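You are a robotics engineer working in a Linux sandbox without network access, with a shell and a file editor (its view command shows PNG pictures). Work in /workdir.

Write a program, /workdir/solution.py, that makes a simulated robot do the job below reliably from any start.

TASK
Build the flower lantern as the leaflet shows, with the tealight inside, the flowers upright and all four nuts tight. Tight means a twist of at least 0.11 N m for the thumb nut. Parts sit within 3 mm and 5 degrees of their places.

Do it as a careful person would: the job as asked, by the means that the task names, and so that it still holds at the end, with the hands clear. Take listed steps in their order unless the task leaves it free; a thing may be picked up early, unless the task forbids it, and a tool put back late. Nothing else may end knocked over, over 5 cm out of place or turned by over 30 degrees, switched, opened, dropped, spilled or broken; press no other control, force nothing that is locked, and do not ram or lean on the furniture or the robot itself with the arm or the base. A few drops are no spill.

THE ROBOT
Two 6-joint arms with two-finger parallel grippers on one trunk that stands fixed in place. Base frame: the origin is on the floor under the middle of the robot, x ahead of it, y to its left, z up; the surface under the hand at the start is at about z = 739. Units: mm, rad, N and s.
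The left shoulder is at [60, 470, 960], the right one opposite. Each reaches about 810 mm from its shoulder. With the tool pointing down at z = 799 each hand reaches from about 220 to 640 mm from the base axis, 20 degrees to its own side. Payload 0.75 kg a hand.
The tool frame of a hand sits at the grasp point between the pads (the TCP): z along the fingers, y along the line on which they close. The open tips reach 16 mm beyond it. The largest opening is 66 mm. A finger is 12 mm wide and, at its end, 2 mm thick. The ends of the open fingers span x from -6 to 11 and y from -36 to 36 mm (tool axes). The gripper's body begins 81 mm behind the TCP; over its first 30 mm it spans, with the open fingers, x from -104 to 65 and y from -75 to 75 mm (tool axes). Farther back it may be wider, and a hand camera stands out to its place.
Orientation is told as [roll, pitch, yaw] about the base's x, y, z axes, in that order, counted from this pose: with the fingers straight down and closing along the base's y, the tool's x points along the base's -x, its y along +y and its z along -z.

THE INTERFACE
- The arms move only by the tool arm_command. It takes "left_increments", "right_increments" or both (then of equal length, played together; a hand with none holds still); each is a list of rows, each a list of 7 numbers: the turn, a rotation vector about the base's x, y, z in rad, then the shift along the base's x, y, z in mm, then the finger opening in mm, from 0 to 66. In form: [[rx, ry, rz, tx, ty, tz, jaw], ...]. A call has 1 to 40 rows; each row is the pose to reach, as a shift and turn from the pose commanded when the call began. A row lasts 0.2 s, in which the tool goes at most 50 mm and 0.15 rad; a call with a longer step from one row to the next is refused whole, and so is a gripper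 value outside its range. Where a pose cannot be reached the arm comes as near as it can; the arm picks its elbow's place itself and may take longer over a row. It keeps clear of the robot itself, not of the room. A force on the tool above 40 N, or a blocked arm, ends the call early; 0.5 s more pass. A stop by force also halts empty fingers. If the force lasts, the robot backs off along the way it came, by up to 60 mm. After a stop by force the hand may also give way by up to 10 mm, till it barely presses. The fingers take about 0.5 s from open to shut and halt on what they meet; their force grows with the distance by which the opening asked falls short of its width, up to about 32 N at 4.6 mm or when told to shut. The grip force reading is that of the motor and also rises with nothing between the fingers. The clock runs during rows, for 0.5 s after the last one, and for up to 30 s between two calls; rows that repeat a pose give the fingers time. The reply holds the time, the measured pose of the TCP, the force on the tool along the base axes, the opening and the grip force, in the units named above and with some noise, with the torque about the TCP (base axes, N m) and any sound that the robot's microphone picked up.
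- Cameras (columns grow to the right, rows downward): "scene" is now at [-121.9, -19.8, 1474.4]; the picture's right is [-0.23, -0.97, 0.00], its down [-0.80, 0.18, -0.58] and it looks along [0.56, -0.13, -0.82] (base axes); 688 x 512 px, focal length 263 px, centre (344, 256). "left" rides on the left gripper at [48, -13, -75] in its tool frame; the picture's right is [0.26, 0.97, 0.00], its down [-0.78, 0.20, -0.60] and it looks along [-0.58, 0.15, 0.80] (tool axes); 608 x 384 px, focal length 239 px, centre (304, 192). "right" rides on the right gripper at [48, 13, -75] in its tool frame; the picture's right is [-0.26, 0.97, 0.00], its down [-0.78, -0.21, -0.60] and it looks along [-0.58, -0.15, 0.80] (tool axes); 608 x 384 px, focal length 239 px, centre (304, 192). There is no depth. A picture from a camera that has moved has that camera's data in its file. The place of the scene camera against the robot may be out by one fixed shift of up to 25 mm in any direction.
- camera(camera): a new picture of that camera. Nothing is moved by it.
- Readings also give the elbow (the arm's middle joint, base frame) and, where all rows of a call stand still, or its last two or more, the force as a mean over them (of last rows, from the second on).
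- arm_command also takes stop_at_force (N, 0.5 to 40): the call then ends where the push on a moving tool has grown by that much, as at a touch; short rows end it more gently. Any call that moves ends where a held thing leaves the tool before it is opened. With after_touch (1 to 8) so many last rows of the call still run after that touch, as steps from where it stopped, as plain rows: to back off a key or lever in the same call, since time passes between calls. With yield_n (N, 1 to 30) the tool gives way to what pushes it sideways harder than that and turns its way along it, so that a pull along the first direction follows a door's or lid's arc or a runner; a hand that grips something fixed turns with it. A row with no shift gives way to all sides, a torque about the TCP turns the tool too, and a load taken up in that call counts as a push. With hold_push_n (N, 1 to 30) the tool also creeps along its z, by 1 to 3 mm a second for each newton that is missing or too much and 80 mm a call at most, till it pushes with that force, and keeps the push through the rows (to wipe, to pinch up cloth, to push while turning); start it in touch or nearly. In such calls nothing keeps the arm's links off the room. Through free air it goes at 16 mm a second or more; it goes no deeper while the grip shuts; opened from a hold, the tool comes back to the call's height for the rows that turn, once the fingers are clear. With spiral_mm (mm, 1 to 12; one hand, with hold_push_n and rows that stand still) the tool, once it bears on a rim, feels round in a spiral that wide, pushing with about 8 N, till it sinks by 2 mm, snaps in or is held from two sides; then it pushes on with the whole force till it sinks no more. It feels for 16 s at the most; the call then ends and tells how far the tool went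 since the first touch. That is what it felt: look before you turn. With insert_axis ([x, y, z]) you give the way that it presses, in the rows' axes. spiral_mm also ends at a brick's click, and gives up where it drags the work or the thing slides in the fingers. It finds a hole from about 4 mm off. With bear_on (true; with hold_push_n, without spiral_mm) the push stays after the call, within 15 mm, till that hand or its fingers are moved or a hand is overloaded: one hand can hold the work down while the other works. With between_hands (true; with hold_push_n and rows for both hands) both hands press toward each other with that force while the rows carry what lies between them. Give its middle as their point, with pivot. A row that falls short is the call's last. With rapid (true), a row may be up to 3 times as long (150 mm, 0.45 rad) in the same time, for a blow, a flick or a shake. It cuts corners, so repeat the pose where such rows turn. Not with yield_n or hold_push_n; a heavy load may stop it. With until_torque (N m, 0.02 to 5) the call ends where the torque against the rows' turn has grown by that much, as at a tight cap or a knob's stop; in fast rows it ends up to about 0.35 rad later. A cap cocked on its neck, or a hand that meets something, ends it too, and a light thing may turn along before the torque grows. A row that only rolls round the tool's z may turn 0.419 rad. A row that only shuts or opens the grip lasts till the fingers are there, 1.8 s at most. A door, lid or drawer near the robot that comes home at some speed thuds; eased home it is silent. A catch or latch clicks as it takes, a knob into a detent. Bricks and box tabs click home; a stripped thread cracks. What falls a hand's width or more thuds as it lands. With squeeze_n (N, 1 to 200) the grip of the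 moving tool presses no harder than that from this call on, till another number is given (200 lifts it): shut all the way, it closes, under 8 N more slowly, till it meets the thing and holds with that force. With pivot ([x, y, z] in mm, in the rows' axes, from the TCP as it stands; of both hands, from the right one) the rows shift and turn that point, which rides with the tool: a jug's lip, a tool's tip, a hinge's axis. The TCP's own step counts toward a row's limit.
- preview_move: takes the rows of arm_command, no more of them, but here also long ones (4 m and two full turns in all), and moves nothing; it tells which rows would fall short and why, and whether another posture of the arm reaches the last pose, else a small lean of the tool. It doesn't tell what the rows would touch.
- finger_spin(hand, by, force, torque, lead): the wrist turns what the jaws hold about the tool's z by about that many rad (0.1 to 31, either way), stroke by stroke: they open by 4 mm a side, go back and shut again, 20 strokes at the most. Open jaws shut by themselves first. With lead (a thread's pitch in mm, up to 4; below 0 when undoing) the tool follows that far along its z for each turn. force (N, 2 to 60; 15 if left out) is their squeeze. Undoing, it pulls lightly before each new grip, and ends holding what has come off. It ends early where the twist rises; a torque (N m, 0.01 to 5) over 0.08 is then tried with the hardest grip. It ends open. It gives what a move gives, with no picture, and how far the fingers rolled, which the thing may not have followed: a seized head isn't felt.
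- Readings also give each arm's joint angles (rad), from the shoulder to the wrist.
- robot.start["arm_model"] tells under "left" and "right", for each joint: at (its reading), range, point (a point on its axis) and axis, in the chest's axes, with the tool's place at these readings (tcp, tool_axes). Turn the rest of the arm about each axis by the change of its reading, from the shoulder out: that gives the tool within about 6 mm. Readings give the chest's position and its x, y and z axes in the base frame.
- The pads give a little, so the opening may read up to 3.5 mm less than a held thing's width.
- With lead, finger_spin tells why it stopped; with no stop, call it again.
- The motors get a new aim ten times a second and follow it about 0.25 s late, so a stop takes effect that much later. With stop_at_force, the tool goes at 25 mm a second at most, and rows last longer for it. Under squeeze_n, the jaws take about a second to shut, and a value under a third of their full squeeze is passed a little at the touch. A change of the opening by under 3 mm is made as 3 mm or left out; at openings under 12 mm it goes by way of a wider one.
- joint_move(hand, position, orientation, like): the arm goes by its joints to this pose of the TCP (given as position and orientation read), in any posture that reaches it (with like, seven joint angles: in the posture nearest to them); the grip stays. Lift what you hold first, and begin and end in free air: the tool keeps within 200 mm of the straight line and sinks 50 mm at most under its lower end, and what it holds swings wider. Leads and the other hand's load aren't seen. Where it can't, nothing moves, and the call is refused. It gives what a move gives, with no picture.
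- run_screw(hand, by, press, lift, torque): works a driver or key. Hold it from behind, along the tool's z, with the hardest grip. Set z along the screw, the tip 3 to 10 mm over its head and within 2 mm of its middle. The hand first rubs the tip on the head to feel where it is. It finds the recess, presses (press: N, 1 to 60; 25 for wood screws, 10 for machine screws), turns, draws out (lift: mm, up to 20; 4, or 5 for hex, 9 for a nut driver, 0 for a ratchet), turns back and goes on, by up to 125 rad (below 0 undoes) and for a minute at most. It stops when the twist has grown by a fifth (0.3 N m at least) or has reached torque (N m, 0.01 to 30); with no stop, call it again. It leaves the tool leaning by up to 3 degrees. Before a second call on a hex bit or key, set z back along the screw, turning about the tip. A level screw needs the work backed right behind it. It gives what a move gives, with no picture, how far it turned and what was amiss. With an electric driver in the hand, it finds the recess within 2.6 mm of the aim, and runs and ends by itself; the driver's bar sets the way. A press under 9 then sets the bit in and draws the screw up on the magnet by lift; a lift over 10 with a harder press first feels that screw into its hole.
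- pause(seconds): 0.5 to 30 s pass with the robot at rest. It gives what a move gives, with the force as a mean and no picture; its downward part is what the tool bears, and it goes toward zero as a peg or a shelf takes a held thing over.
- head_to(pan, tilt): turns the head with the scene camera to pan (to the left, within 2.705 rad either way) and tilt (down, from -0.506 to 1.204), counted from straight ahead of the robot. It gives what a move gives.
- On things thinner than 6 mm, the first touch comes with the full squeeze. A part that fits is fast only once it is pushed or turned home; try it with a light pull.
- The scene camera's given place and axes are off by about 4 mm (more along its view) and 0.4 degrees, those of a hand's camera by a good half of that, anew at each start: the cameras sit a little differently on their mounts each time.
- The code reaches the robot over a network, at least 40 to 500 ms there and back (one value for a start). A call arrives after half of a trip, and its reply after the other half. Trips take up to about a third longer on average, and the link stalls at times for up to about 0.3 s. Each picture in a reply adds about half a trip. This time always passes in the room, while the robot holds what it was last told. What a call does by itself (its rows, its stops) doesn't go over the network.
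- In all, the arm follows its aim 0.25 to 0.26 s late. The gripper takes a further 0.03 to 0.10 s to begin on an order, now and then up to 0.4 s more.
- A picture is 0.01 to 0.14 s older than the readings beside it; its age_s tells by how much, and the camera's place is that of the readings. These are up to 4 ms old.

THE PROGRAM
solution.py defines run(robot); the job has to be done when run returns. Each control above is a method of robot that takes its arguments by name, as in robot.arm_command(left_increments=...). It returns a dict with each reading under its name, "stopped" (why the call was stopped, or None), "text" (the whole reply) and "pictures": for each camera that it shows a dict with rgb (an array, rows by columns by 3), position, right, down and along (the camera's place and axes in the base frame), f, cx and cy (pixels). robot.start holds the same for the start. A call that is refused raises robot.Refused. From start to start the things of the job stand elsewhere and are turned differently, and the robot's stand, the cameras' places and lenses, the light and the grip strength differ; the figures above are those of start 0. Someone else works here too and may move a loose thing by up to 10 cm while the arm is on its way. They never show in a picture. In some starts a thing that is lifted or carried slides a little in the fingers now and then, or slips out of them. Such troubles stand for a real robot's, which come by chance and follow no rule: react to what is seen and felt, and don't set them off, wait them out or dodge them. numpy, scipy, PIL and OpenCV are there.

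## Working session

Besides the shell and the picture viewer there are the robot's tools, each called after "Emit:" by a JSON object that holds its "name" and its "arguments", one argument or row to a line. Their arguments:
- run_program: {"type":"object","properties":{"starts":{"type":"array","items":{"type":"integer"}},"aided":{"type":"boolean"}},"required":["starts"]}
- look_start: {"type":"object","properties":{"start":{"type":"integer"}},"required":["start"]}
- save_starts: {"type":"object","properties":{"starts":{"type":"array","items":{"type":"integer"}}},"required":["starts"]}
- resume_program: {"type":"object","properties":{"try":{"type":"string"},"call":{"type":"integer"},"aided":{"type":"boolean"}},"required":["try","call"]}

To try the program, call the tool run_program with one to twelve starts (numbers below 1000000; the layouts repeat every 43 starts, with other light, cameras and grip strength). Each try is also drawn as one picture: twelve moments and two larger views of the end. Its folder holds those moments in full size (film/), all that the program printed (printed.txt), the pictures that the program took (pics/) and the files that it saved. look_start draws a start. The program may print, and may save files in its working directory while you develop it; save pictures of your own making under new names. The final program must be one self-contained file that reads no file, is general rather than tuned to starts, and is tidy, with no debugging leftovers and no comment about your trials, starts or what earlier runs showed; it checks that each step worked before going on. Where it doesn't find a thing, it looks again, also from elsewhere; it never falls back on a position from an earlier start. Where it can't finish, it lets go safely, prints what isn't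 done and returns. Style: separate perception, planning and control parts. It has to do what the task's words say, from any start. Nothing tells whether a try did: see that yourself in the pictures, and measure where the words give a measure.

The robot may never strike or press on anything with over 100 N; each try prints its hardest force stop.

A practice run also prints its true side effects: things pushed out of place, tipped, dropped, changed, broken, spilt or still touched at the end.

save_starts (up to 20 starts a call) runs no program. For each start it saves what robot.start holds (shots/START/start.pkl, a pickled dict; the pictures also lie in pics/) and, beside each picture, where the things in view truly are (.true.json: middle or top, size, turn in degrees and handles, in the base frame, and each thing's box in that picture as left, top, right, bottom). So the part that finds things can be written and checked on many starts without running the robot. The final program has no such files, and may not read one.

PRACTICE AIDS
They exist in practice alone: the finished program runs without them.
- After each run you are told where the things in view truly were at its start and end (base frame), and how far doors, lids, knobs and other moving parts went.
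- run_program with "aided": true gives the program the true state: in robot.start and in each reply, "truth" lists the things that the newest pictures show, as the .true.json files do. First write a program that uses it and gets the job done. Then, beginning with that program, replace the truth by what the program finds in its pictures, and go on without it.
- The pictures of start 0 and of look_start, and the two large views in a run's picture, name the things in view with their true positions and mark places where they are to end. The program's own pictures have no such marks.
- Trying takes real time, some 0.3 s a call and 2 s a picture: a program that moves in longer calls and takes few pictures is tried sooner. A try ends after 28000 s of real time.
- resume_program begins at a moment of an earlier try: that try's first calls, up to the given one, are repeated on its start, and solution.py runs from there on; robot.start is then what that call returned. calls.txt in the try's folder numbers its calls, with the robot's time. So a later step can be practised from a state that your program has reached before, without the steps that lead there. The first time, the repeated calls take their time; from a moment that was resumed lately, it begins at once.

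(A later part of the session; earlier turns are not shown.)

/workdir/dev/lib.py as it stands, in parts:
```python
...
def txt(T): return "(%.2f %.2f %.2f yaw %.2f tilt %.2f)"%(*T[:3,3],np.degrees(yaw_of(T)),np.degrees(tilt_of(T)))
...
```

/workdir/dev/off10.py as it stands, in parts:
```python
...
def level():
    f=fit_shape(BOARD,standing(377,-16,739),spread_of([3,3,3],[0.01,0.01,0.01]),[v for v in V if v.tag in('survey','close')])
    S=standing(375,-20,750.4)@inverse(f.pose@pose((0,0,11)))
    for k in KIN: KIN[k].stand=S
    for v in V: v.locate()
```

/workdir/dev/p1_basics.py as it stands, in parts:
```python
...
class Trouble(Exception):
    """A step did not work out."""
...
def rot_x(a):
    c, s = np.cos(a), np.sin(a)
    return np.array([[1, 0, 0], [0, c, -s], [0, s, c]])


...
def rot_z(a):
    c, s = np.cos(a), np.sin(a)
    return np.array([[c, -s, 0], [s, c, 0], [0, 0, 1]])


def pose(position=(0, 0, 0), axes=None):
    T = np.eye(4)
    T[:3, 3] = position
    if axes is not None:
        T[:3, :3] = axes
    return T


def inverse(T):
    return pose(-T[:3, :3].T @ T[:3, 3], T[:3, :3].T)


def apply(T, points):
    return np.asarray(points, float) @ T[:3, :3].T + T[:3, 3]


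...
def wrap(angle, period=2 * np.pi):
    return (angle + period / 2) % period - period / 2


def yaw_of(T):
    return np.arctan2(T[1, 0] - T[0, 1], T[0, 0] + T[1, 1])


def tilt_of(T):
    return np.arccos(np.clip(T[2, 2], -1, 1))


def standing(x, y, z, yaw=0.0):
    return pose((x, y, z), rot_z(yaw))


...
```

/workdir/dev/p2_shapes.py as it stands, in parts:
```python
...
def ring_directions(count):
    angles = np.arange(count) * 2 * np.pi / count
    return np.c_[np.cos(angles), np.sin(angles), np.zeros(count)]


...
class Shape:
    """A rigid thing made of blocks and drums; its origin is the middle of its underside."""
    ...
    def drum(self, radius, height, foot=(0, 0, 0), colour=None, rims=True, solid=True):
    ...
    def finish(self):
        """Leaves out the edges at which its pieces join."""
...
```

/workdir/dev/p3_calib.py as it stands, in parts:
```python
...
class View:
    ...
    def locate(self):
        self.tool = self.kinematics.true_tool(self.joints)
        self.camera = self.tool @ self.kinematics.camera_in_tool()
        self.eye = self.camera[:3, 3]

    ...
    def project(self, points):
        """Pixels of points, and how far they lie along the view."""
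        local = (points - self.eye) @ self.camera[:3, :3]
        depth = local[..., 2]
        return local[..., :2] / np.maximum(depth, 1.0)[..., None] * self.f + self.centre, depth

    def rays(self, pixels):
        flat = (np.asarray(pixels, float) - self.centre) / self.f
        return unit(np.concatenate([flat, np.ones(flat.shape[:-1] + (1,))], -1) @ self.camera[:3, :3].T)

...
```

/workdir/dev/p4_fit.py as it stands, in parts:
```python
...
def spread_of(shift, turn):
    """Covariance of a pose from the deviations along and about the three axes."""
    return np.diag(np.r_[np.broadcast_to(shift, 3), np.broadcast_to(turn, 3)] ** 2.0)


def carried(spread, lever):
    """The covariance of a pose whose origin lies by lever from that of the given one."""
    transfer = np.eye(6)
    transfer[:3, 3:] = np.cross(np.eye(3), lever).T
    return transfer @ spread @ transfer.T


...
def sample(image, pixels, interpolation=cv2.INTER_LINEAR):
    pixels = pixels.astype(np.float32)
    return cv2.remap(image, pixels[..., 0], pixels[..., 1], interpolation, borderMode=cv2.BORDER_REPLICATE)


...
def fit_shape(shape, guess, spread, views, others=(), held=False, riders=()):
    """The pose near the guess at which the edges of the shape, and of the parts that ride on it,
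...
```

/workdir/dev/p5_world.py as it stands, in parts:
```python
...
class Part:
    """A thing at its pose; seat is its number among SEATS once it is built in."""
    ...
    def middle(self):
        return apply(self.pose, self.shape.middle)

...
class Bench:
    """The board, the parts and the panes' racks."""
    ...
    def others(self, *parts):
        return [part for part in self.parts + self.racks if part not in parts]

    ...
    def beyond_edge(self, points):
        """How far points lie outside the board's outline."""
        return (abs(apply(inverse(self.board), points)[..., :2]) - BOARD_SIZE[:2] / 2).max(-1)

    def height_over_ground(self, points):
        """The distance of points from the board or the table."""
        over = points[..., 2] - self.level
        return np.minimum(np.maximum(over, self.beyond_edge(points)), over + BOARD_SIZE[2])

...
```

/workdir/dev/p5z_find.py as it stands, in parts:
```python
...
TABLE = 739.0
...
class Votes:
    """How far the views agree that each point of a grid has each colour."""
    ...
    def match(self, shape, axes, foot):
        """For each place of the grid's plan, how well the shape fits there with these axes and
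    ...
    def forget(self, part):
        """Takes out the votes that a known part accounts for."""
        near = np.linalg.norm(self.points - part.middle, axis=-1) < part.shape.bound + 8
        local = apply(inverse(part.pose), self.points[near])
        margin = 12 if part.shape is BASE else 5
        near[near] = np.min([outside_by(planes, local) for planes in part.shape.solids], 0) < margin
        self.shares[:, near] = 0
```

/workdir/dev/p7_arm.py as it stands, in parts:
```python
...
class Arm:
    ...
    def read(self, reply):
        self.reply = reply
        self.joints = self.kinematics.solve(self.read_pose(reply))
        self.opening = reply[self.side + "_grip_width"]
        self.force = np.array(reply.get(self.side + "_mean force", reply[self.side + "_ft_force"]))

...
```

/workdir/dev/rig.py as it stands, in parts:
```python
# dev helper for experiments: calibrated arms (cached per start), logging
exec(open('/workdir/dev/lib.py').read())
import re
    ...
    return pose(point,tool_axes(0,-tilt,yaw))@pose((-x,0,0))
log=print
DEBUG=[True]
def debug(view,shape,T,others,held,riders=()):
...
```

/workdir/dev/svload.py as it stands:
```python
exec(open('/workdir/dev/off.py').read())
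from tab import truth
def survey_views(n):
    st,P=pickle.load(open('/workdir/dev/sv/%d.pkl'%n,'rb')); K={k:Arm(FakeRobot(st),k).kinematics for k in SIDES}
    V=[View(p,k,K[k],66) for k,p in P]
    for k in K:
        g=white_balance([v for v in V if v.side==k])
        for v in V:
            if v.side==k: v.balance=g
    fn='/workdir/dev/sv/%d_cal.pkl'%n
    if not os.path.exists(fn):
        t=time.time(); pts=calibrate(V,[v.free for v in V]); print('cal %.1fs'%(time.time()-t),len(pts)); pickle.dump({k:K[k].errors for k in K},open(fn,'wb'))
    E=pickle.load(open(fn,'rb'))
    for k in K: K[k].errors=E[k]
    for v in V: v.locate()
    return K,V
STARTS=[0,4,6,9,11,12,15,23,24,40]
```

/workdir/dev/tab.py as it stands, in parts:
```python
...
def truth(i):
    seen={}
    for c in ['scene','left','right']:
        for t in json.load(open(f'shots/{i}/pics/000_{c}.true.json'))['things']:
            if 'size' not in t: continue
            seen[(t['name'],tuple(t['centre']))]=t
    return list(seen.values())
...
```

View /tmp/run.png

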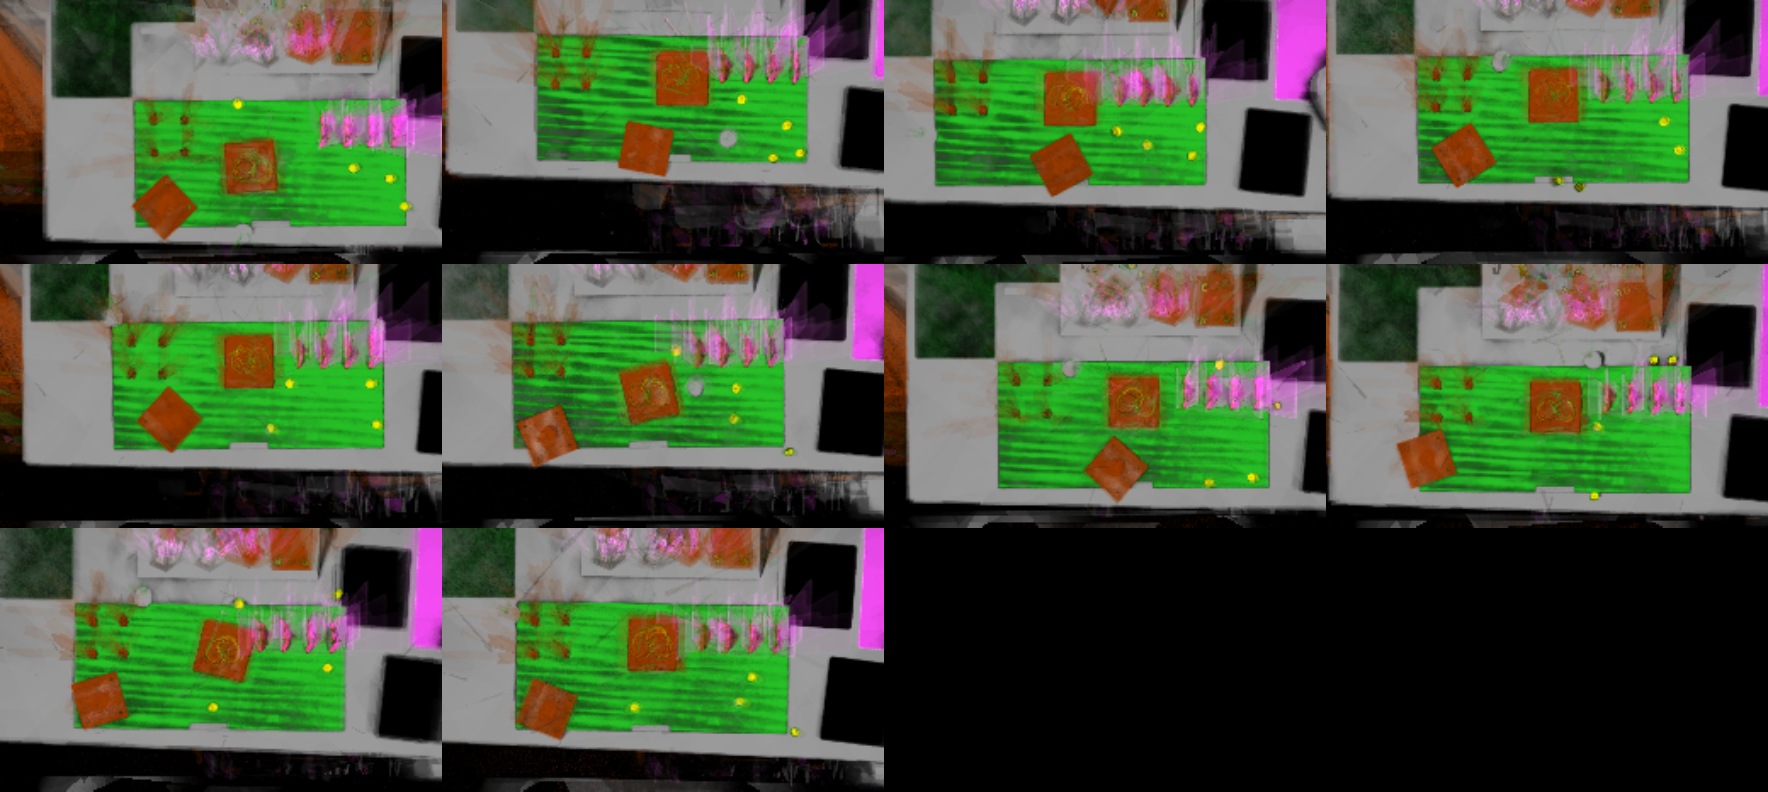

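```bash
cd /workdir; python3 - <<'EOF'
s=open('dev/p5z_find.py').read()
s+='''
    def candidates(self, shape, attitudes, count):
        """The best (score, pose) of the shape over the (axes, foot) given, no two at one place."""
        scores = np.array([self.match(shape, axes, foot) for axes, foot in attitudes])
        best, found = scores.max(0), []
        for _ in range(count):
            i, j = np.unravel_index(best.argmax(), best.shape)
            axes, foot = attitudes[scores[:, i, j].argmax()]
            place = self.points[0, i, j]
            found.append((best[i, j], pose([*(place - axes @ shape.middle)[:2], foot], axes)))
            best[np.linalg.norm(self.points[0] - place, axis=-1) < max(15, 0.7 * shape.radius)] = -1
        return found


def find_board(views):
    """The pose of the middle of the board's top."""
    votes = Votes(views, (100, -600, TABLE + 5), (800, 600, TABLE + 6), 5.0)
    guess = votes.candidates(BOARD, [(rot_z(yaw), TABLE) for yaw in np.arange(-0.3, 0.31, 0.03)], 1)[0][1]
    fit = fit_shape(BOARD, guess, spread_of([6, 6, 3], [0.01, 0.01, 0.02]), views)
    if fit.support < 0.3:
        raise Trouble("the board was not found")
    return fit.pose @ pose(UP * BOARD_SIZE[2])


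FLAME = Shape("flame", "gold", 2.0, 0).drum(3.5, 12).finish()
FLAME_FOOT = TEALIGHT_HEIGHT + 3


def resting(shape, axes, ground):
    """The height of the origin of a shape that lies on the ground with these axes."""
    return ground - (shape.skin @ axes[2]).min()


def flat_guesses(shape, votes, bench, count, fallen):
    """Lists of likely poses of a part with flat sides."""
    step = 10 / shape.bound
    turns = [rot_z(yaw) for yaw in np.arange(0, 2 * np.pi / shape.turns, 0.4 if shape is POST else step)]
    if fallen:
        turns += [rot_z(yaw) @ rot_x(np.pi / 2) for yaw in np.arange(0, np.pi, step) if shape in (POST, PANE)]
    attitudes = [(axes, resting(shape, axes, bench.level)) for axes in turns]
    return [(score, [T]) for score, T in votes.candidates(shape, attitudes, count)]


def round_guesses(shape, votes, bench, count):
    """Lists of likely poses of a nut or the tealight: upright, tipped over the board's edge, or on its side."""
    mark, anchor = (NUT, NUT.middle) if shape is NUT else (FLAME, FLAME.middle + UP * FLAME_FOOT)
    feet = bench.level + anchor[2] - mark.middle[2] - np.arange(0, 13 if shape is NUT else 25, 3)
    guesses = []
    for score, T in votes.candidates(mark, [(np.eye(3), foot) for foot in feet], count):
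        point = apply(T, mark.middle)
        turns = [np.eye(3)]
        if bench.beyond_edge(point) > -shape.radius:
            turns += [rot(lean * np.cross(UP, bench.outward(point))) for lean in (0.3, 0.55, 0.8)]
        turns += [rot(np.pi / 2 * out) for out in ring_directions(12)[:6 if shape is NUT else 12]]
        guesses.append((score, [pose(point - axes @ anchor, axes) for axes in turns]))
    return guesses


def nearest_views(views, point, count):
    """The views that show a point from nearest."""
    showing = [view for view in views if view.shows(point)]
    return sorted(showing, key=lambda view: np.linalg.norm(view.eye - point))[:count]


def find_parts(shape, count, views, votes, bench, fallen=False):
    """Adds up to count parts of the shape to the bench, and returns them."""
    guesses = (flat_guesses(shape, votes, bench, count + 2, fallen) if shape.turns
               else round_guesses(shape, votes, bench, count + 2))
    found = []
    for score, poses in guesses:
        if len(found) == count or score < 0.1:
            break
        near, best = nearest_views(views, apply(poses[0], shape.middle), 6), None
        for T in poses:
            lean = 0.03 if shape is PANE else 0.004 if shape.turns else 0.1
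            spread = spread_of([2.5, 2.5, 0.7 if shape.turns else 2], [lean, lean, 0.2 if shape is POST else 0.08])
            fit = fit_shape(shape, T, carried(spread, T[:3, 3] - apply(T, shape.middle)), near, bench.others())
            if best is None or fit.support > best.support + 0.02:
                best = fit
            if best.support > 0.6 and tilt_of(best.pose) < 0.15 and bench.beyond_edge(best.pose[:3, 3]) < -3:
                break
        log("  ", shape.name, "%.2f" % score, txt(best.pose @ pose(shape.middle)), "%.2f %d" % (best.support, best.seen), len(near))
        if best.support > 0.3:
            found.append(Part(shape, best.pose))
            bench.parts.append(found[-1])
            votes.forget(found[-1])
    return found
'''
open('dev/p5z_find.py','w').write(s)
s=open('dev/p3_calib.py').read()
s=s.replace('''    def rays(self, pixels):''','''    def shows(self, point):
        pixel, depth = self.project(point)
        return depth > 40 and sample(self.free, pixel[None, None], cv2.INTER_NEAREST)[0, 0] > 0

    def rays(self, pixels):''')
open('dev/p3_calib.py','w').write(s)
s=open('dev/p5_world.py').read()
s=s.replace('''    def height_over_ground''','''    def outward(self, point):
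        """The direction in which the board's nearest edge faces."""
        local = apply(inverse(self.board), point)[:2]
        axis = np.argmax(abs(local) - BOARD_SIZE[:2] / 2)
        return self.board[:3, axis] * np.sign(local[axis])

    def height_over_ground''')
s=s.replace('''        return [part for part in self.parts + self.racks if part not in parts]''','''        return [part for part in self.parts + self.racks if part not in parts]''')
open('dev/p5_world.py','w').write(s)
s=open('dev/lib.py').read()
s+='''log=print
'''
open('dev/lib.py','w').write(s)
EOF
export OMP_NUM_THREADS=1 OPENBLAS_NUM_THREADS=1; cat > dev/det.py <<'EOF'
exec(open('/workdir/dev/svload.py').read())
NAMES={'lantern base':BASE,'battery tealight':TEALIGHT,'lantern roof':ROOF,'grooved post':POST,'flower pane':PANE,'thumb nut':NUT}
if '-q' in sys.argv: log=lambda *a:None
for n in [int(a) for a in sys.argv[1:] if a.isdigit()] or STARTS:
    K,V=survey_views(n); T=truth(n); t=time.time()
    B=find_board(V); level=standing(*B[:3,3],yaw_of(B))
    for k in K: K[k].stand=level@inverse(B)
    for v in V: v.locate()
    b=[x for x in T if 'board' in x['name']][0]['centre']; print('== start',n,txt(B),b,'%.1fs'%(time.time()-t))
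    S=level@inverse(standing(b[0],b[1],750.4)); bench=Bench(level)
    votes=Votes(V,B[:3,3]-[200,370,9],B[:3,3]+[200,370,90],4.0); tv=time.time()-t
    for sh,c in ((BASE,1),(ROOF,1),(POST,4),(PANE,4),(NUT,4),(TEALIGHT,1)):
        F=find_parts(sh,c,V,votes,bench); out=[]
        for p in F:
            x=min((x for x in T if NAMES.get(x['name']) is sh),key=lambda x:np.linalg.norm(apply(S,x['centre'])-p.middle))
            d=p.middle-apply(S,x['centre']); out.append('%.0f,%.0f,%.0f t%d/%d'%(*d,np.degrees(tilt_of(p.pose)),x['tilt'])+(' y%.0f'%np.degrees(wrap(yaw_of(p.pose)-np.radians(x['yaw']),2*np.pi/sh.turns)) if sh.turns else ''))
        print(' ',sh.name,len(F),'|'.join(out))
    print('  time %.1f %.1f'%(tv,time.time()-t))
EOF
python3 dev/det.py 0 23
```

```text
== start 0 (373.71 -118.73 748.71 yaw 0.33 tilt 0.06) [375.0, -120.0, 752.0] 1.0s
   base 0.44 (268.30 134.65 805.65 yaw 43.03 tilt 0.32) 0.14 7671 6
   base 0.42 (364.32 -70.93 808.16 yaw 4.58 tilt 0.18) 0.82 8287 6
  base 1 -0,-0,-0 t0/0 y1
   roof 0.38 (271.29 129.77 769.51 yaw 43.55 tilt 0.22) 0.79 4462 6
  roof 1 0,0,0 t0/0 y1
   post 0.57 (397.59 84.50 794.46 yaw 90.32 tilt 0.29) 0.75 2382 6
   post 0.57 (472.59 84.96 794.39 yaw 89.89 tilt 0.40) 0.74 2688 6
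   post 0.56 (397.18 156.47 794.31 yaw 1.03 tilt 0.25) 0.69 2311 6
   post 0.55 (472.21 157.05 794.33 yaw 0.35 tilt 0.24) 0.73 2373 6
  post 4 0,0,0 t0/0 y0|0,0,0 t0/0 y-0|0,0,0 t0/0 y1|0,0,0 t0/0 y0
   pane 0.59 (444.67 -238.30 791.13 yaw 0.55 tilt 2.39) 0.81 1856 6
   pane 0.53 (445.39 -350.91 791.26 yaw 0.39 tilt 1.31) 0.80 1696 6
   pane 0.53 (445.08 -294.54 790.95 yaw 0.63 tilt 2.17) 0.87 1653 6
   pane 0.47 (445.86 -406.74 791.67 yaw 0.33 tilt 1.16) 0.85 1227 6
  pane 4 0,0,-0 t2/2 y1|0,-1,-0 t1/2 y0|0,-0,-0 t2/2 y1|1,-0,0 t1/2 y0
   nut 0.74 (510.41 -42.04 754.87 yaw -0.01 tilt 1.77) 0.94 988 6
   nut 0.73 (337.51 -396.39 755.08 yaw -0.00 tilt 2.03) 0.98 771 6
   nut 0.71 (361.91 -311.04 755.28 yaw -0.01 tilt 0.52) 0.94 662 6
   nut 0.63 (272.51 -431.78 754.86 yaw 0.00 tilt 0.69) 0.88 732 6
  nut 4 0,-0,-0 t1/0|0,-0,1 t2/0|0,-0,1 t0/0|0,-0,1 t0/0
   tealight 0.58 (375.30 -312.58 764.03 yaw -1.71 tilt 95.67) 0.14 676 6
   tealight 0.57 (324.80 -393.64 771.97 yaw -1.81 tilt 88.27) 0.14 778 6
   tealight 0.48 (275.56 -431.99 769.20 yaw 1.96 tilt 89.07) 0.29 758 6
  tealight 0 
  time 2.4 12.9
== start 23 (369.02 -20.98 749.91 yaw -0.16 tilt 0.09) [375.0, -20.0, 752.0] 0.8s
   base 0.46 (418.59 -21.28 809.50 yaw 89.75 tilt 0.17) 0.89 7506 6
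  base 1 -0,-0,-0 t0/0 y-0
   roof 0.41 (300.02 280.11 771.47 yaw 18.60 tilt 0.08) 0.92 4604 6
  roof 1 0,-0,1 t0/0 y-0
   post 0.63 (394.60 253.64 795.56 yaw 90.16 tilt 0.16) 0.87 2441 6
   post 0.61 (469.65 253.28 795.91 yaw 89.49 tilt 0.23) 0.88 2879 6
   post 0.61 (394.42 181.72 795.70 yaw 0.15 tilt 0.21) 0.82 2248 6
   post 0.61 (469.57 181.40 795.52 yaw -0.10 tilt 0.24) 0.85 2421 6
  post 4 -0,-0,0 t0/0 y0|-0,-0,0 t0/0 y-1|-0,-0,0 t0/0 y0|-0,-0,0 t0/0 y-0
   pane 0.63 (438.49 -140.83 792.46 yaw -0.10 tilt 2.53) 0.92 1587 6
   pane 0.59 (438.85 -197.38 792.09 yaw 0.15 tilt 1.85) 0.91 1703 6
   pane 0.59 (438.63 -310.31 792.29 yaw 0.17 tilt 0.76) 0.82 1758 6
   pane 0.55 (438.47 -253.25 791.99 yaw -0.05 tilt 2.02) 0.88 1876 6
  pane 4 -0,0,-0 t2/2 y-0|0,-0,-0 t1/2 y0|0,-1,-0 t0/2 y0|0,-0,-1 t2/2 y-0
   nut 0.55 (211.03 -113.81 749.46 yaw -0.27 tilt 47.85) 0.80 802 6
   nut 0.53 (532.13 -253.18 749.58 yaw 2.33 tilt 88.09) 0.84 790 6
   nut 0.52 (532.22 -298.27 749.10 yaw 6.85 tilt 86.30) 0.82 725 6
   nut 0.45 (373.49 -119.07 756.15 yaw 0.00 tilt 2.34) 0.76 706 6
  nut 4 0,-0,-0 t47/43|1,0,-1 t88/90|1,0,-1 t86/90|-0,-0,1 t2/0
   tealight 0.52 (531.24 -308.66 763.86 yaw 3.18 tilt 96.80) 0.36 733 6
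  tealight 1 -3,-197,-1 t96/19
  time 2.6 11.5
```

```bash
cd /workdir; ls; wc -l dev/*.py
```

```text
dev
pics
runs
shots
solution.py
start0
   18 dev/det.py
   27 dev/kerr.py
   70 dev/kin0.py
   24 dev/lib.py
   16 dev/mont.py
   12 dev/off.py
   31 dev/off10.py
  195 dev/p1_basics.py
  190 dev/p2_shapes.py
  180 dev/p3_calib.py
  158 dev/p4_fit.py
   90 dev/p5_world.py
  151 dev/p5z_find.py
  174 dev/p6_plan.py
  187 dev/p7_arm.py
  146 dev/p8_skills.py
   80 dev/rig.py
   80 dev/sfm.py
   17 dev/svload.py
   20 dev/tab.py
    2 dev/views.py
   16 dev/world3.py
 1884 total
```

```bash
cd /workdir; cat dev/p1_basics.py dev/p2_shapes.py
```

```text
"""Builds the flower lantern of the leaflet: tealight, posts, panes, roof and thumb nuts.

Lengths are in mm, angles in rad, poses are 4 x 4 matrices in the robot's base frame.
"""
import copy
import functools
import itertools

import cv2
import numpy as np
from scipy import ndimage
from scipy.spatial import ConvexHull
from scipy.spatial.transform import Rotation

# ======================================================================================
# Geometry
# ======================================================================================

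UP = np.array([0.0, 0.0, 1.0])
SIDES = {"left": 1, "right": -1}


class Trouble(Exception):
    """A step did not work out."""


def rot(vector):
    return Rotation.from_rotvec(vector).as_matrix()


def rotvec(matrix):
    return Rotation.from_matrix(matrix).as_rotvec()


def rot_x(a):
    c, s = np.cos(a), np.sin(a)
    return np.array([[1, 0, 0], [0, c, -s], [0, s, c]])


def rot_y(a):
    c, s = np.cos(a), np.sin(a)
    return np.array([[c, 0, s], [0, 1, 0], [-s, 0, c]])


def rot_z(a):
    c, s = np.cos(a), np.sin(a)
    return np.array([[c, -s, 0], [s, c, 0], [0, 0, 1]])


def pose(position=(0, 0, 0), axes=None):
    T = np.eye(4)
    T[:3, 3] = position
    if axes is not None:
        T[:3, :3] = axes
    return T


def inverse(T):
    return pose(-T[:3, :3].T @ T[:3, 3], T[:3, :3].T)


def apply(T, points):
    return np.asarray(points, float) @ T[:3, :3].T + T[:3, 3]


def shifted(T, shift):
    return pose(T[:3, 3] + shift, T[:3, :3])


def raised(T, height):
    return shifted(T, UP * height)


def difference(to, start):
    """Shift and rotation vector, along the base axes, that lead from start to to."""
    return np.r_[to[:3, 3] - start[:3, 3], rotvec(to[:3, :3] @ start[:3, :3].T)]


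def moved(T, step):
    return pose(T[:3, 3] + step[:3], rot(step[3:]) @ T[:3, :3])


def between(a, b, spacing=15.0):
    """Poses on the straight way from a to b, b included."""
    step = difference(b, a)
    count = int(max(np.linalg.norm(step[:3]) / spacing, np.linalg.norm(step[3:]) / 0.1)) + 1
    return [moved(a, step * k / count) for k in range(1, count + 1)]


def unit(v):
    return v / np.maximum(np.linalg.norm(v, axis=-1, keepdims=True), 1e-9)


def wrap(angle, period=2 * np.pi):
    return (angle + period / 2) % period - period / 2


def yaw_of(T):
    return np.arctan2(T[1, 0] - T[0, 1], T[0, 0] + T[1, 1])


def tilt_of(T):
    return np.arccos(np.clip(T[2, 2], -1, 1))


def standing(x, y, z, yaw=0.0):
    return pose((x, y, z), rot_z(yaw))


def turn_between(a, b):
    """The shortest rotation that takes direction a to direction b."""
    axis = np.cross(a, b)
    return rot(unit(axis) * np.arctan2(np.linalg.norm(axis), a @ b))


POINTING_DOWN = np.diag([-1.0, 1.0, -1.0])


def tool_axes(roll, pitch, yaw):
    return rot_z(yaw) @ rot_y(pitch) @ rot_x(roll) @ POINTING_DOWN


class Kinematics:
    """One arm's linkage, and how its true posture and camera differ from the readings."""

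    UPPER_ARM = np.array([59.55, 0.0, 300.0])
    FOREARM = 300.0
    HAND = 199.7
    WRIST_TO_TOOL = np.array([[0, 0, 1.0], [0, 1, 0], [-1, 0, 0]])
    # Spread of the errors: joint offsets, sag of the joints, shift and turn of the camera.
    ERROR_SPREAD = np.array([0.03, 0.01, 0.01, 0.06, 0.05, 0.05,
                             1e-5, 0.004, 0.004, 0.01, 0.004, 1e-5,
                             1.5, 1.5, 1.5, 0.003, 0.003, 0.003])

    def __init__(self, shoulder, mount):
        self.shoulder = np.asarray(shoulder, float)
        self.mount = mount
        self.errors = np.zeros(len(self.ERROR_SPREAD))
        self.stand = np.eye(4)  # the robot's frame in one that is truly level

    def links(self, q):
        """Elbow, wrist, the six joint axes and the tool's pose."""
        R = rot_z(q[0]) @ rot_y(q[1])
        elbow = self.shoulder + R @ self.UPPER_ARM
        fore = R @ rot_y(q[2] - np.pi / 2)
        wrist = elbow + fore[:, 0] * self.FOREARM
        hand = fore @ rot_x(q[3]) @ rot_y(q[4])
        axes = np.array([UP, R[:, 1], R[:, 1], fore[:, 0], hand[:, 1], hand[:, 0]])
        return elbow, wrist, axes, pose(wrist + hand[:, 0] * self.HAND, hand @ rot_x(q[5]) @ self.WRIST_TO_TOOL)

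    def forward(self, q):
        return self.links(q)[3]

    def jacobian(self, q, point=None):
        elbow, wrist, axes, T = self.links(q)
        pivots = np.array([self.shoulder, self.shoulder, elbow, wrist, wrist, wrist])
        return np.vstack([np.cross(axes, (T[:3, 3] if point is None else point) - pivots).T, axes.T])

    def solve(self, T):
        """Joint angles with the elbow up, or None beyond the arm's reach."""
        w = T[:3, 3] - T[:3, 2] * self.HAND - self.shoulder
        out, distance, upper = np.hypot(w[0], w[1]), np.linalg.norm(w), np.linalg.norm(self.UPPER_ARM)
        cosine = (upper ** 2 + distance ** 2 - self.FOREARM ** 2) / (2 * upper * distance)
        if abs(cosine) > 1:
            return None
        lean = np.arctan2(out, w[2]) - np.arccos(cosine)
        fore = np.arctan2(out - upper * np.sin(lean), w[2] - upper * np.cos(lean))
        waist, shoulder = np.arctan2(w[1], w[0]), lean - np.arctan2(self.UPPER_ARM[0], self.UPPER_ARM[2])
        W = (rot_z(waist) @ rot_y(fore - np.pi / 2)).T @ T[:3, :3] @ self.WRIST_TO_TOOL.T
        return np.array([waist, shoulder, fore - shoulder, np.arctan2(W[1, 0], -W[2, 0]),
                         np.arccos(np.clip(W[0, 0], -1, 1)), np.arctan2(W[0, 1], W[0, 2])])

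    def weight_arms(self, q):
        """Lever of the hand's weight about each joint, in forearm lengths."""
        T = self.forward(q)
        return -self.jacobian(q, T[:3, 3] - 130 * T[:3, 2])[2] / self.FOREARM

    def deviation(self, q, errors=None):
        """True minus read joint angles."""
        errors = self.errors if errors is None else errors
        return errors[:6] + errors[6:12] * self.weight_arms(q)

    def camera_in_tool(self, errors=None):
        return moved(self.mount, (self.errors if errors is None else errors)[12:])

    def true_tool(self, q, errors=None):
        return self.stand @ self.forward(q + self.deviation(q, errors))

    def true_camera(self, q, errors=None):
        return self.true_tool(q, errors) @ self.camera_in_tool(errors)

    def reading_for(self, T):
        """The joint readings at which the tool truly is at T, or None."""
        q = self.solve(inverse(self.stand) @ T)
        return None if q is None else q - self.deviation(q - self.errors[:6])


# ======================================================================================
# The shapes of the kit's parts and of the gripper
# ======================================================================================

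COLOURS = ("brown", "pink", "reddish", "gold", "white", "tan", "any")


def convex(corners):
    """The planes of the convex body round the corners; inside, plane @ (x, y, z, 1) < 0."""
    return np.unique(ConvexHull(corners).equations.round(6), axis=0)


def box(xs, ys, zs):
    return np.array(list(itertools.product(xs, ys, zs)), float)


def ring_directions(count):
    angles = np.arange(count) * 2 * np.pi / count
    return np.c_[np.cos(angles), np.sin(angles), np.zeros(count)]


def outside_by(planes, points):
    return (points @ planes[:, :3].T + planes[:, 3]).max(-1)


def line(a, b, spacing):
    count = max(1, round(np.linalg.norm(np.subtract(b, a)) / spacing))
    return np.add(a, (np.arange(count)[:, None] + 0.5) / count * np.subtract(b, a))


class Shape:
    """A rigid thing made of blocks and drums; its origin is the middle of its underside."""

    def __init__(self, name, colour, spacing, turns):
        self.name, self.colour, self.spacing = name, colour, spacing
        self.turns = turns          # how many turns about z leave it the same; 0 for a round thing
        self.solids, self.drums = [], []
        self.edges = np.zeros((0, 13))  # point, direction, the normals of the two faces, colour
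        self.skin = np.zeros((0, 3))

    def add_edge(self, points, direction, face, other_face, colour=None):
        columns = np.broadcast_arrays(points, direction, face, other_face)
        index = np.full((len(points), 1), COLOURS.index(colour or self.colour))
        self.edges = np.vstack([self.edges, np.hstack([*columns, index])])

    def block(self, size, foot=(0, 0, 0)):
        half, axes = np.array(size) / 2, np.eye(3)
        middle = foot + UP * half
        self.solids.append(convex(middle + half * box(*[(-1, 1)] * 3)))
        for i, s, t in itertools.product(range(3), (-1, 1), (-1, 1)):
            along, face, other = axes[i], s * axes[i - 1], t * axes[i - 2]
            ends = [middle + half * (face + other + end * along) for end in (-1, 1)]
            self.add_edge(line(*ends, self.spacing), along, face, other)
        ticks = [np.linspace(-h, h, int(h / 2.5) + 2) for h in half]
        points = box(*ticks)
        self.skin = np.vstack([self.skin, middle + points[(abs(points) == half).any(1)]])
        return self

    def circle(self, radius, middle, face, outward=1, colour=None):
        out = ring_directions(max(12, round(2 * np.pi * radius / min(self.spacing, 2.0))))
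        self.add_edge(middle + radius * out, np.cross(UP, out), face, outward * out if outward else face, colour)
        return self

    def drum(self, radius, height, foot=(0, 0, 0), colour=None, rims=True, solid=True):
        foot, out = np.array(foot, float), ring_directions(16)
        ends = foot, foot + UP * height
        if solid:
            self.solids.append(convex(np.vstack([end + radius * out for end in ends])))
        if rims:
            self.circle(radius, ends[0], -UP, colour=colour).circle(radius, ends[1], UP, colour=colour)
        self.drums.append((line(*ends, self.spacing), radius, COLOURS.index(colour or self.colour)))
        out = ring_directions(int(radius * 1.3) + 3)
        levels = np.linspace(*ends, int(height / 4) + 2)
        self.skin = np.vstack([self.skin, (levels[:, None] + radius * out).reshape(-1, 3)])
        return self

    def square(self, side, middle):
        for out in ring_directions(4):
            along = np.cross(UP, out)
            ends = [middle + side / 2 * (out + end * along) for end in (-1, 1)]
            self.add_edge(line(*ends, self.spacing), along, UP, UP)
        return self

    def finish(self):
        """Leaves out the edges at which its pieces join."""
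        points, across = self.edges[:, :3], 0.2 * (self.edges[:, 6:9] - self.edges[:, 9:12])
        joined = np.zeros(len(points), bool)
        for planes, sign in itertools.product(self.solids, (-1, 1)):
            joined |= outside_by(planes, points + sign * across) < -0.01
        self.edges = self.edges[~joined]
        low, high = self.skin.min(0), self.skin.max(0)
        self.height, self.middle = high[2], (low + high) / 2
        self.radius = np.linalg.norm(self.skin[:, :2], axis=1).max()
        self.bound = np.linalg.norm(self.skin - self.middle, axis=1).max()
        return self

    def outline(self, eye):
        """The edges that face the eye: points, directions, outward directions (zero within
        the outline) and colours."""
        e = self.edges
        facing = [((eye - e[:, :3]) * e[:, k:k + 3]).sum(1) > 0 for k in (6, 9)]
        outward = (e[:, 6:9] + e[:, 9:12]) * (facing[0] != facing[1])[:, None]
        rows = [np.hstack([e[:, :6], outward, e[:, 12:]])[facing[0] | facing[1]]]
        for middles, radius, colour in self.drums:
            toward = (eye - middles[0]) * [1, 1, 0]
            if np.linalg.norm(toward) > 1.5 * radius:
                for sign in (-1, 1):
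                    out = rot_z(sign * np.arccos(radius / np.linalg.norm(toward))) @ unit(toward)
                    rows.append(np.hstack([middles + radius * out, np.tile([*UP, *out, colour], (len(middles), 1))]))
        rows = np.vstack(rows)
        return rows[:, :3], rows[:, 3:6], rows[:, 6:9], rows[:, 9].astype(int)

    def hides(self, points, eye):
        """Which points the shape hides from the eye, both in its own frame."""
        hidden = np.zeros(len(points), bool)
        ways = eye - points
        nearest = np.clip(((self.middle - points) * ways).sum(1) / (ways ** 2).sum(1), 0, 1)
        near = np.linalg.norm(points + nearest[:, None] * ways - self.middle, axis=1) < self.bound
        if near.any():
            for planes in self.solids:
                rate = ways[near] @ planes[:, :3].T + 1e-9
                meets = -(points[near] @ planes[:, :3].T + planes[:, 3] + 0.3) / rate
                enters = np.where(rate < 0, meets, 0).max(1, initial=0)
                hidden[near] |= enters < np.where(rate > 0, meets, 1).min(1, initial=1)
        return hidden


ROD_PLACES = 40.0 * np.array([[1, 1, 0], [-1, 1, 0], [-1, -1, 0], [1, -1, 0]])
BASE_TOP, POCKET_FLOOR, RING_TOP, ROD_TOP = 20.0, 14.0, 28.0, 119.0
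POST_WIDTH, POST_HEIGHT = 18.0, 92.0
PANE_WIDTH, PANE_THICKNESS, PANE_HEIGHT = 68.0, 4.0, 85.0
ROOF_PLATE, KNOB_RADIUS = 5.0, 15.0
NUT_RADIUS, NUT_HEIGHT = 10.0, 11.5
TEALIGHT_RADIUS, TEALIGHT_HEIGHT = 19.0, 19.5
BOARD_SIZE = np.array([300.0, 640.0, 11.0])


def base_shape():
    shape = Shape("base", "brown", 3.0, 4).block((120, 120, BASE_TOP))
    shape.drum(22.4, RING_TOP - BASE_TOP, UP * BASE_TOP, "gold", rims=False, solid=False)
    shape.circle(22.5, UP * (RING_TOP - 1), UP, 1, "gold").circle(19.9, UP * (RING_TOP - 1), UP, -1, "gold")
    for place in ROD_PLACES:
        shape.square(20.5, place + UP * BASE_TOP)
        shape.drum(2.4, ROD_TOP - 12 - BASE_TOP, place + UP * BASE_TOP, "any", rims=False)
        shape.drum(2.4, 12, place + UP * (ROD_TOP - 12), "any")
    return shape.finish()


def post_shape():
    shape = Shape("post", "brown", 2.0, 4).block((11, 11, POST_HEIGHT))
    for place in ROD_PLACES:
        shape.block((6.5, 6.5, POST_HEIGHT), np.sign(place) * (POST_WIDTH - 6.6) / 2)
    return shape.circle(3.0, UP * POST_HEIGHT, UP, 0, "any").circle(3.0, 0 * UP, -UP, 0, "any").finish()


def roof_shape():
    shape = Shape("roof", "brown", 3.0, 4).block((112, 112, ROOF_PLATE))
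    for place in ROD_PLACES:
        shape.circle(3.6, place + UP * ROOF_PLATE, UP, 0, "any")
    shape.drum(KNOB_RADIUS, 24, UP * 9, rims=False).circle(18, UP * ROOF_PLATE, UP, 0)
    return shape.drum(18, 1, UP * 34).drum(8, 7, UP * 35, rims=False).finish()


def nut_shape():
    shape = Shape("nut", "gold", 1.5, 0).drum(NUT_RADIUS, NUT_HEIGHT - 1.2, 0.6 * UP)
    for level, face in ((0, -UP), (NUT_HEIGHT, UP)):
        shape.circle(2.75, UP * level, face, 0, "any").circle(NUT_RADIUS - 0.6, UP * level, face, 0)
    return shape.finish()


def tealight_shape():
    shape = Shape("tealight", "white", 2.0, 0).drum(TEALIGHT_RADIUS, TEALIGHT_HEIGHT)
    return shape.drum(3.5, 12, UP * (TEALIGHT_HEIGHT + 3), "gold", rims=False).finish()


BASE, POST, ROOF, NUT, TEALIGHT = base_shape(), post_shape(), roof_shape(), nut_shape(), tealight_shape()
PANE = Shape("pane", "reddish", 1.0, 2).block((PANE_WIDTH, PANE_THICKNESS, PANE_HEIGHT)).finish()
BOARD = Shape("board", "tan", 8.0, 2).block(BOARD_SIZE).finish()

# Cuts through a finger: z, the two ends in x, and its inner and outer face from the pad's plane.
FINGER_CUTS = ((16, -1, 6, 0, 2), (0, -8, 11, 1, 11), (-20, -16, 17, 2, 19), (-48, -29, 27, 5, 24), (-75, -22, 22, 5, 24))
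FINGERTIP = 16.0
FULL_OPENING = 66.0


def finger_corners(opening, sign):
    return np.vstack([box((x0, x1), sign * (opening / 2 + np.array([inner, outer])), (z,))
                      for z, x0, x1, inner, outer in FINGER_CUTS])
```

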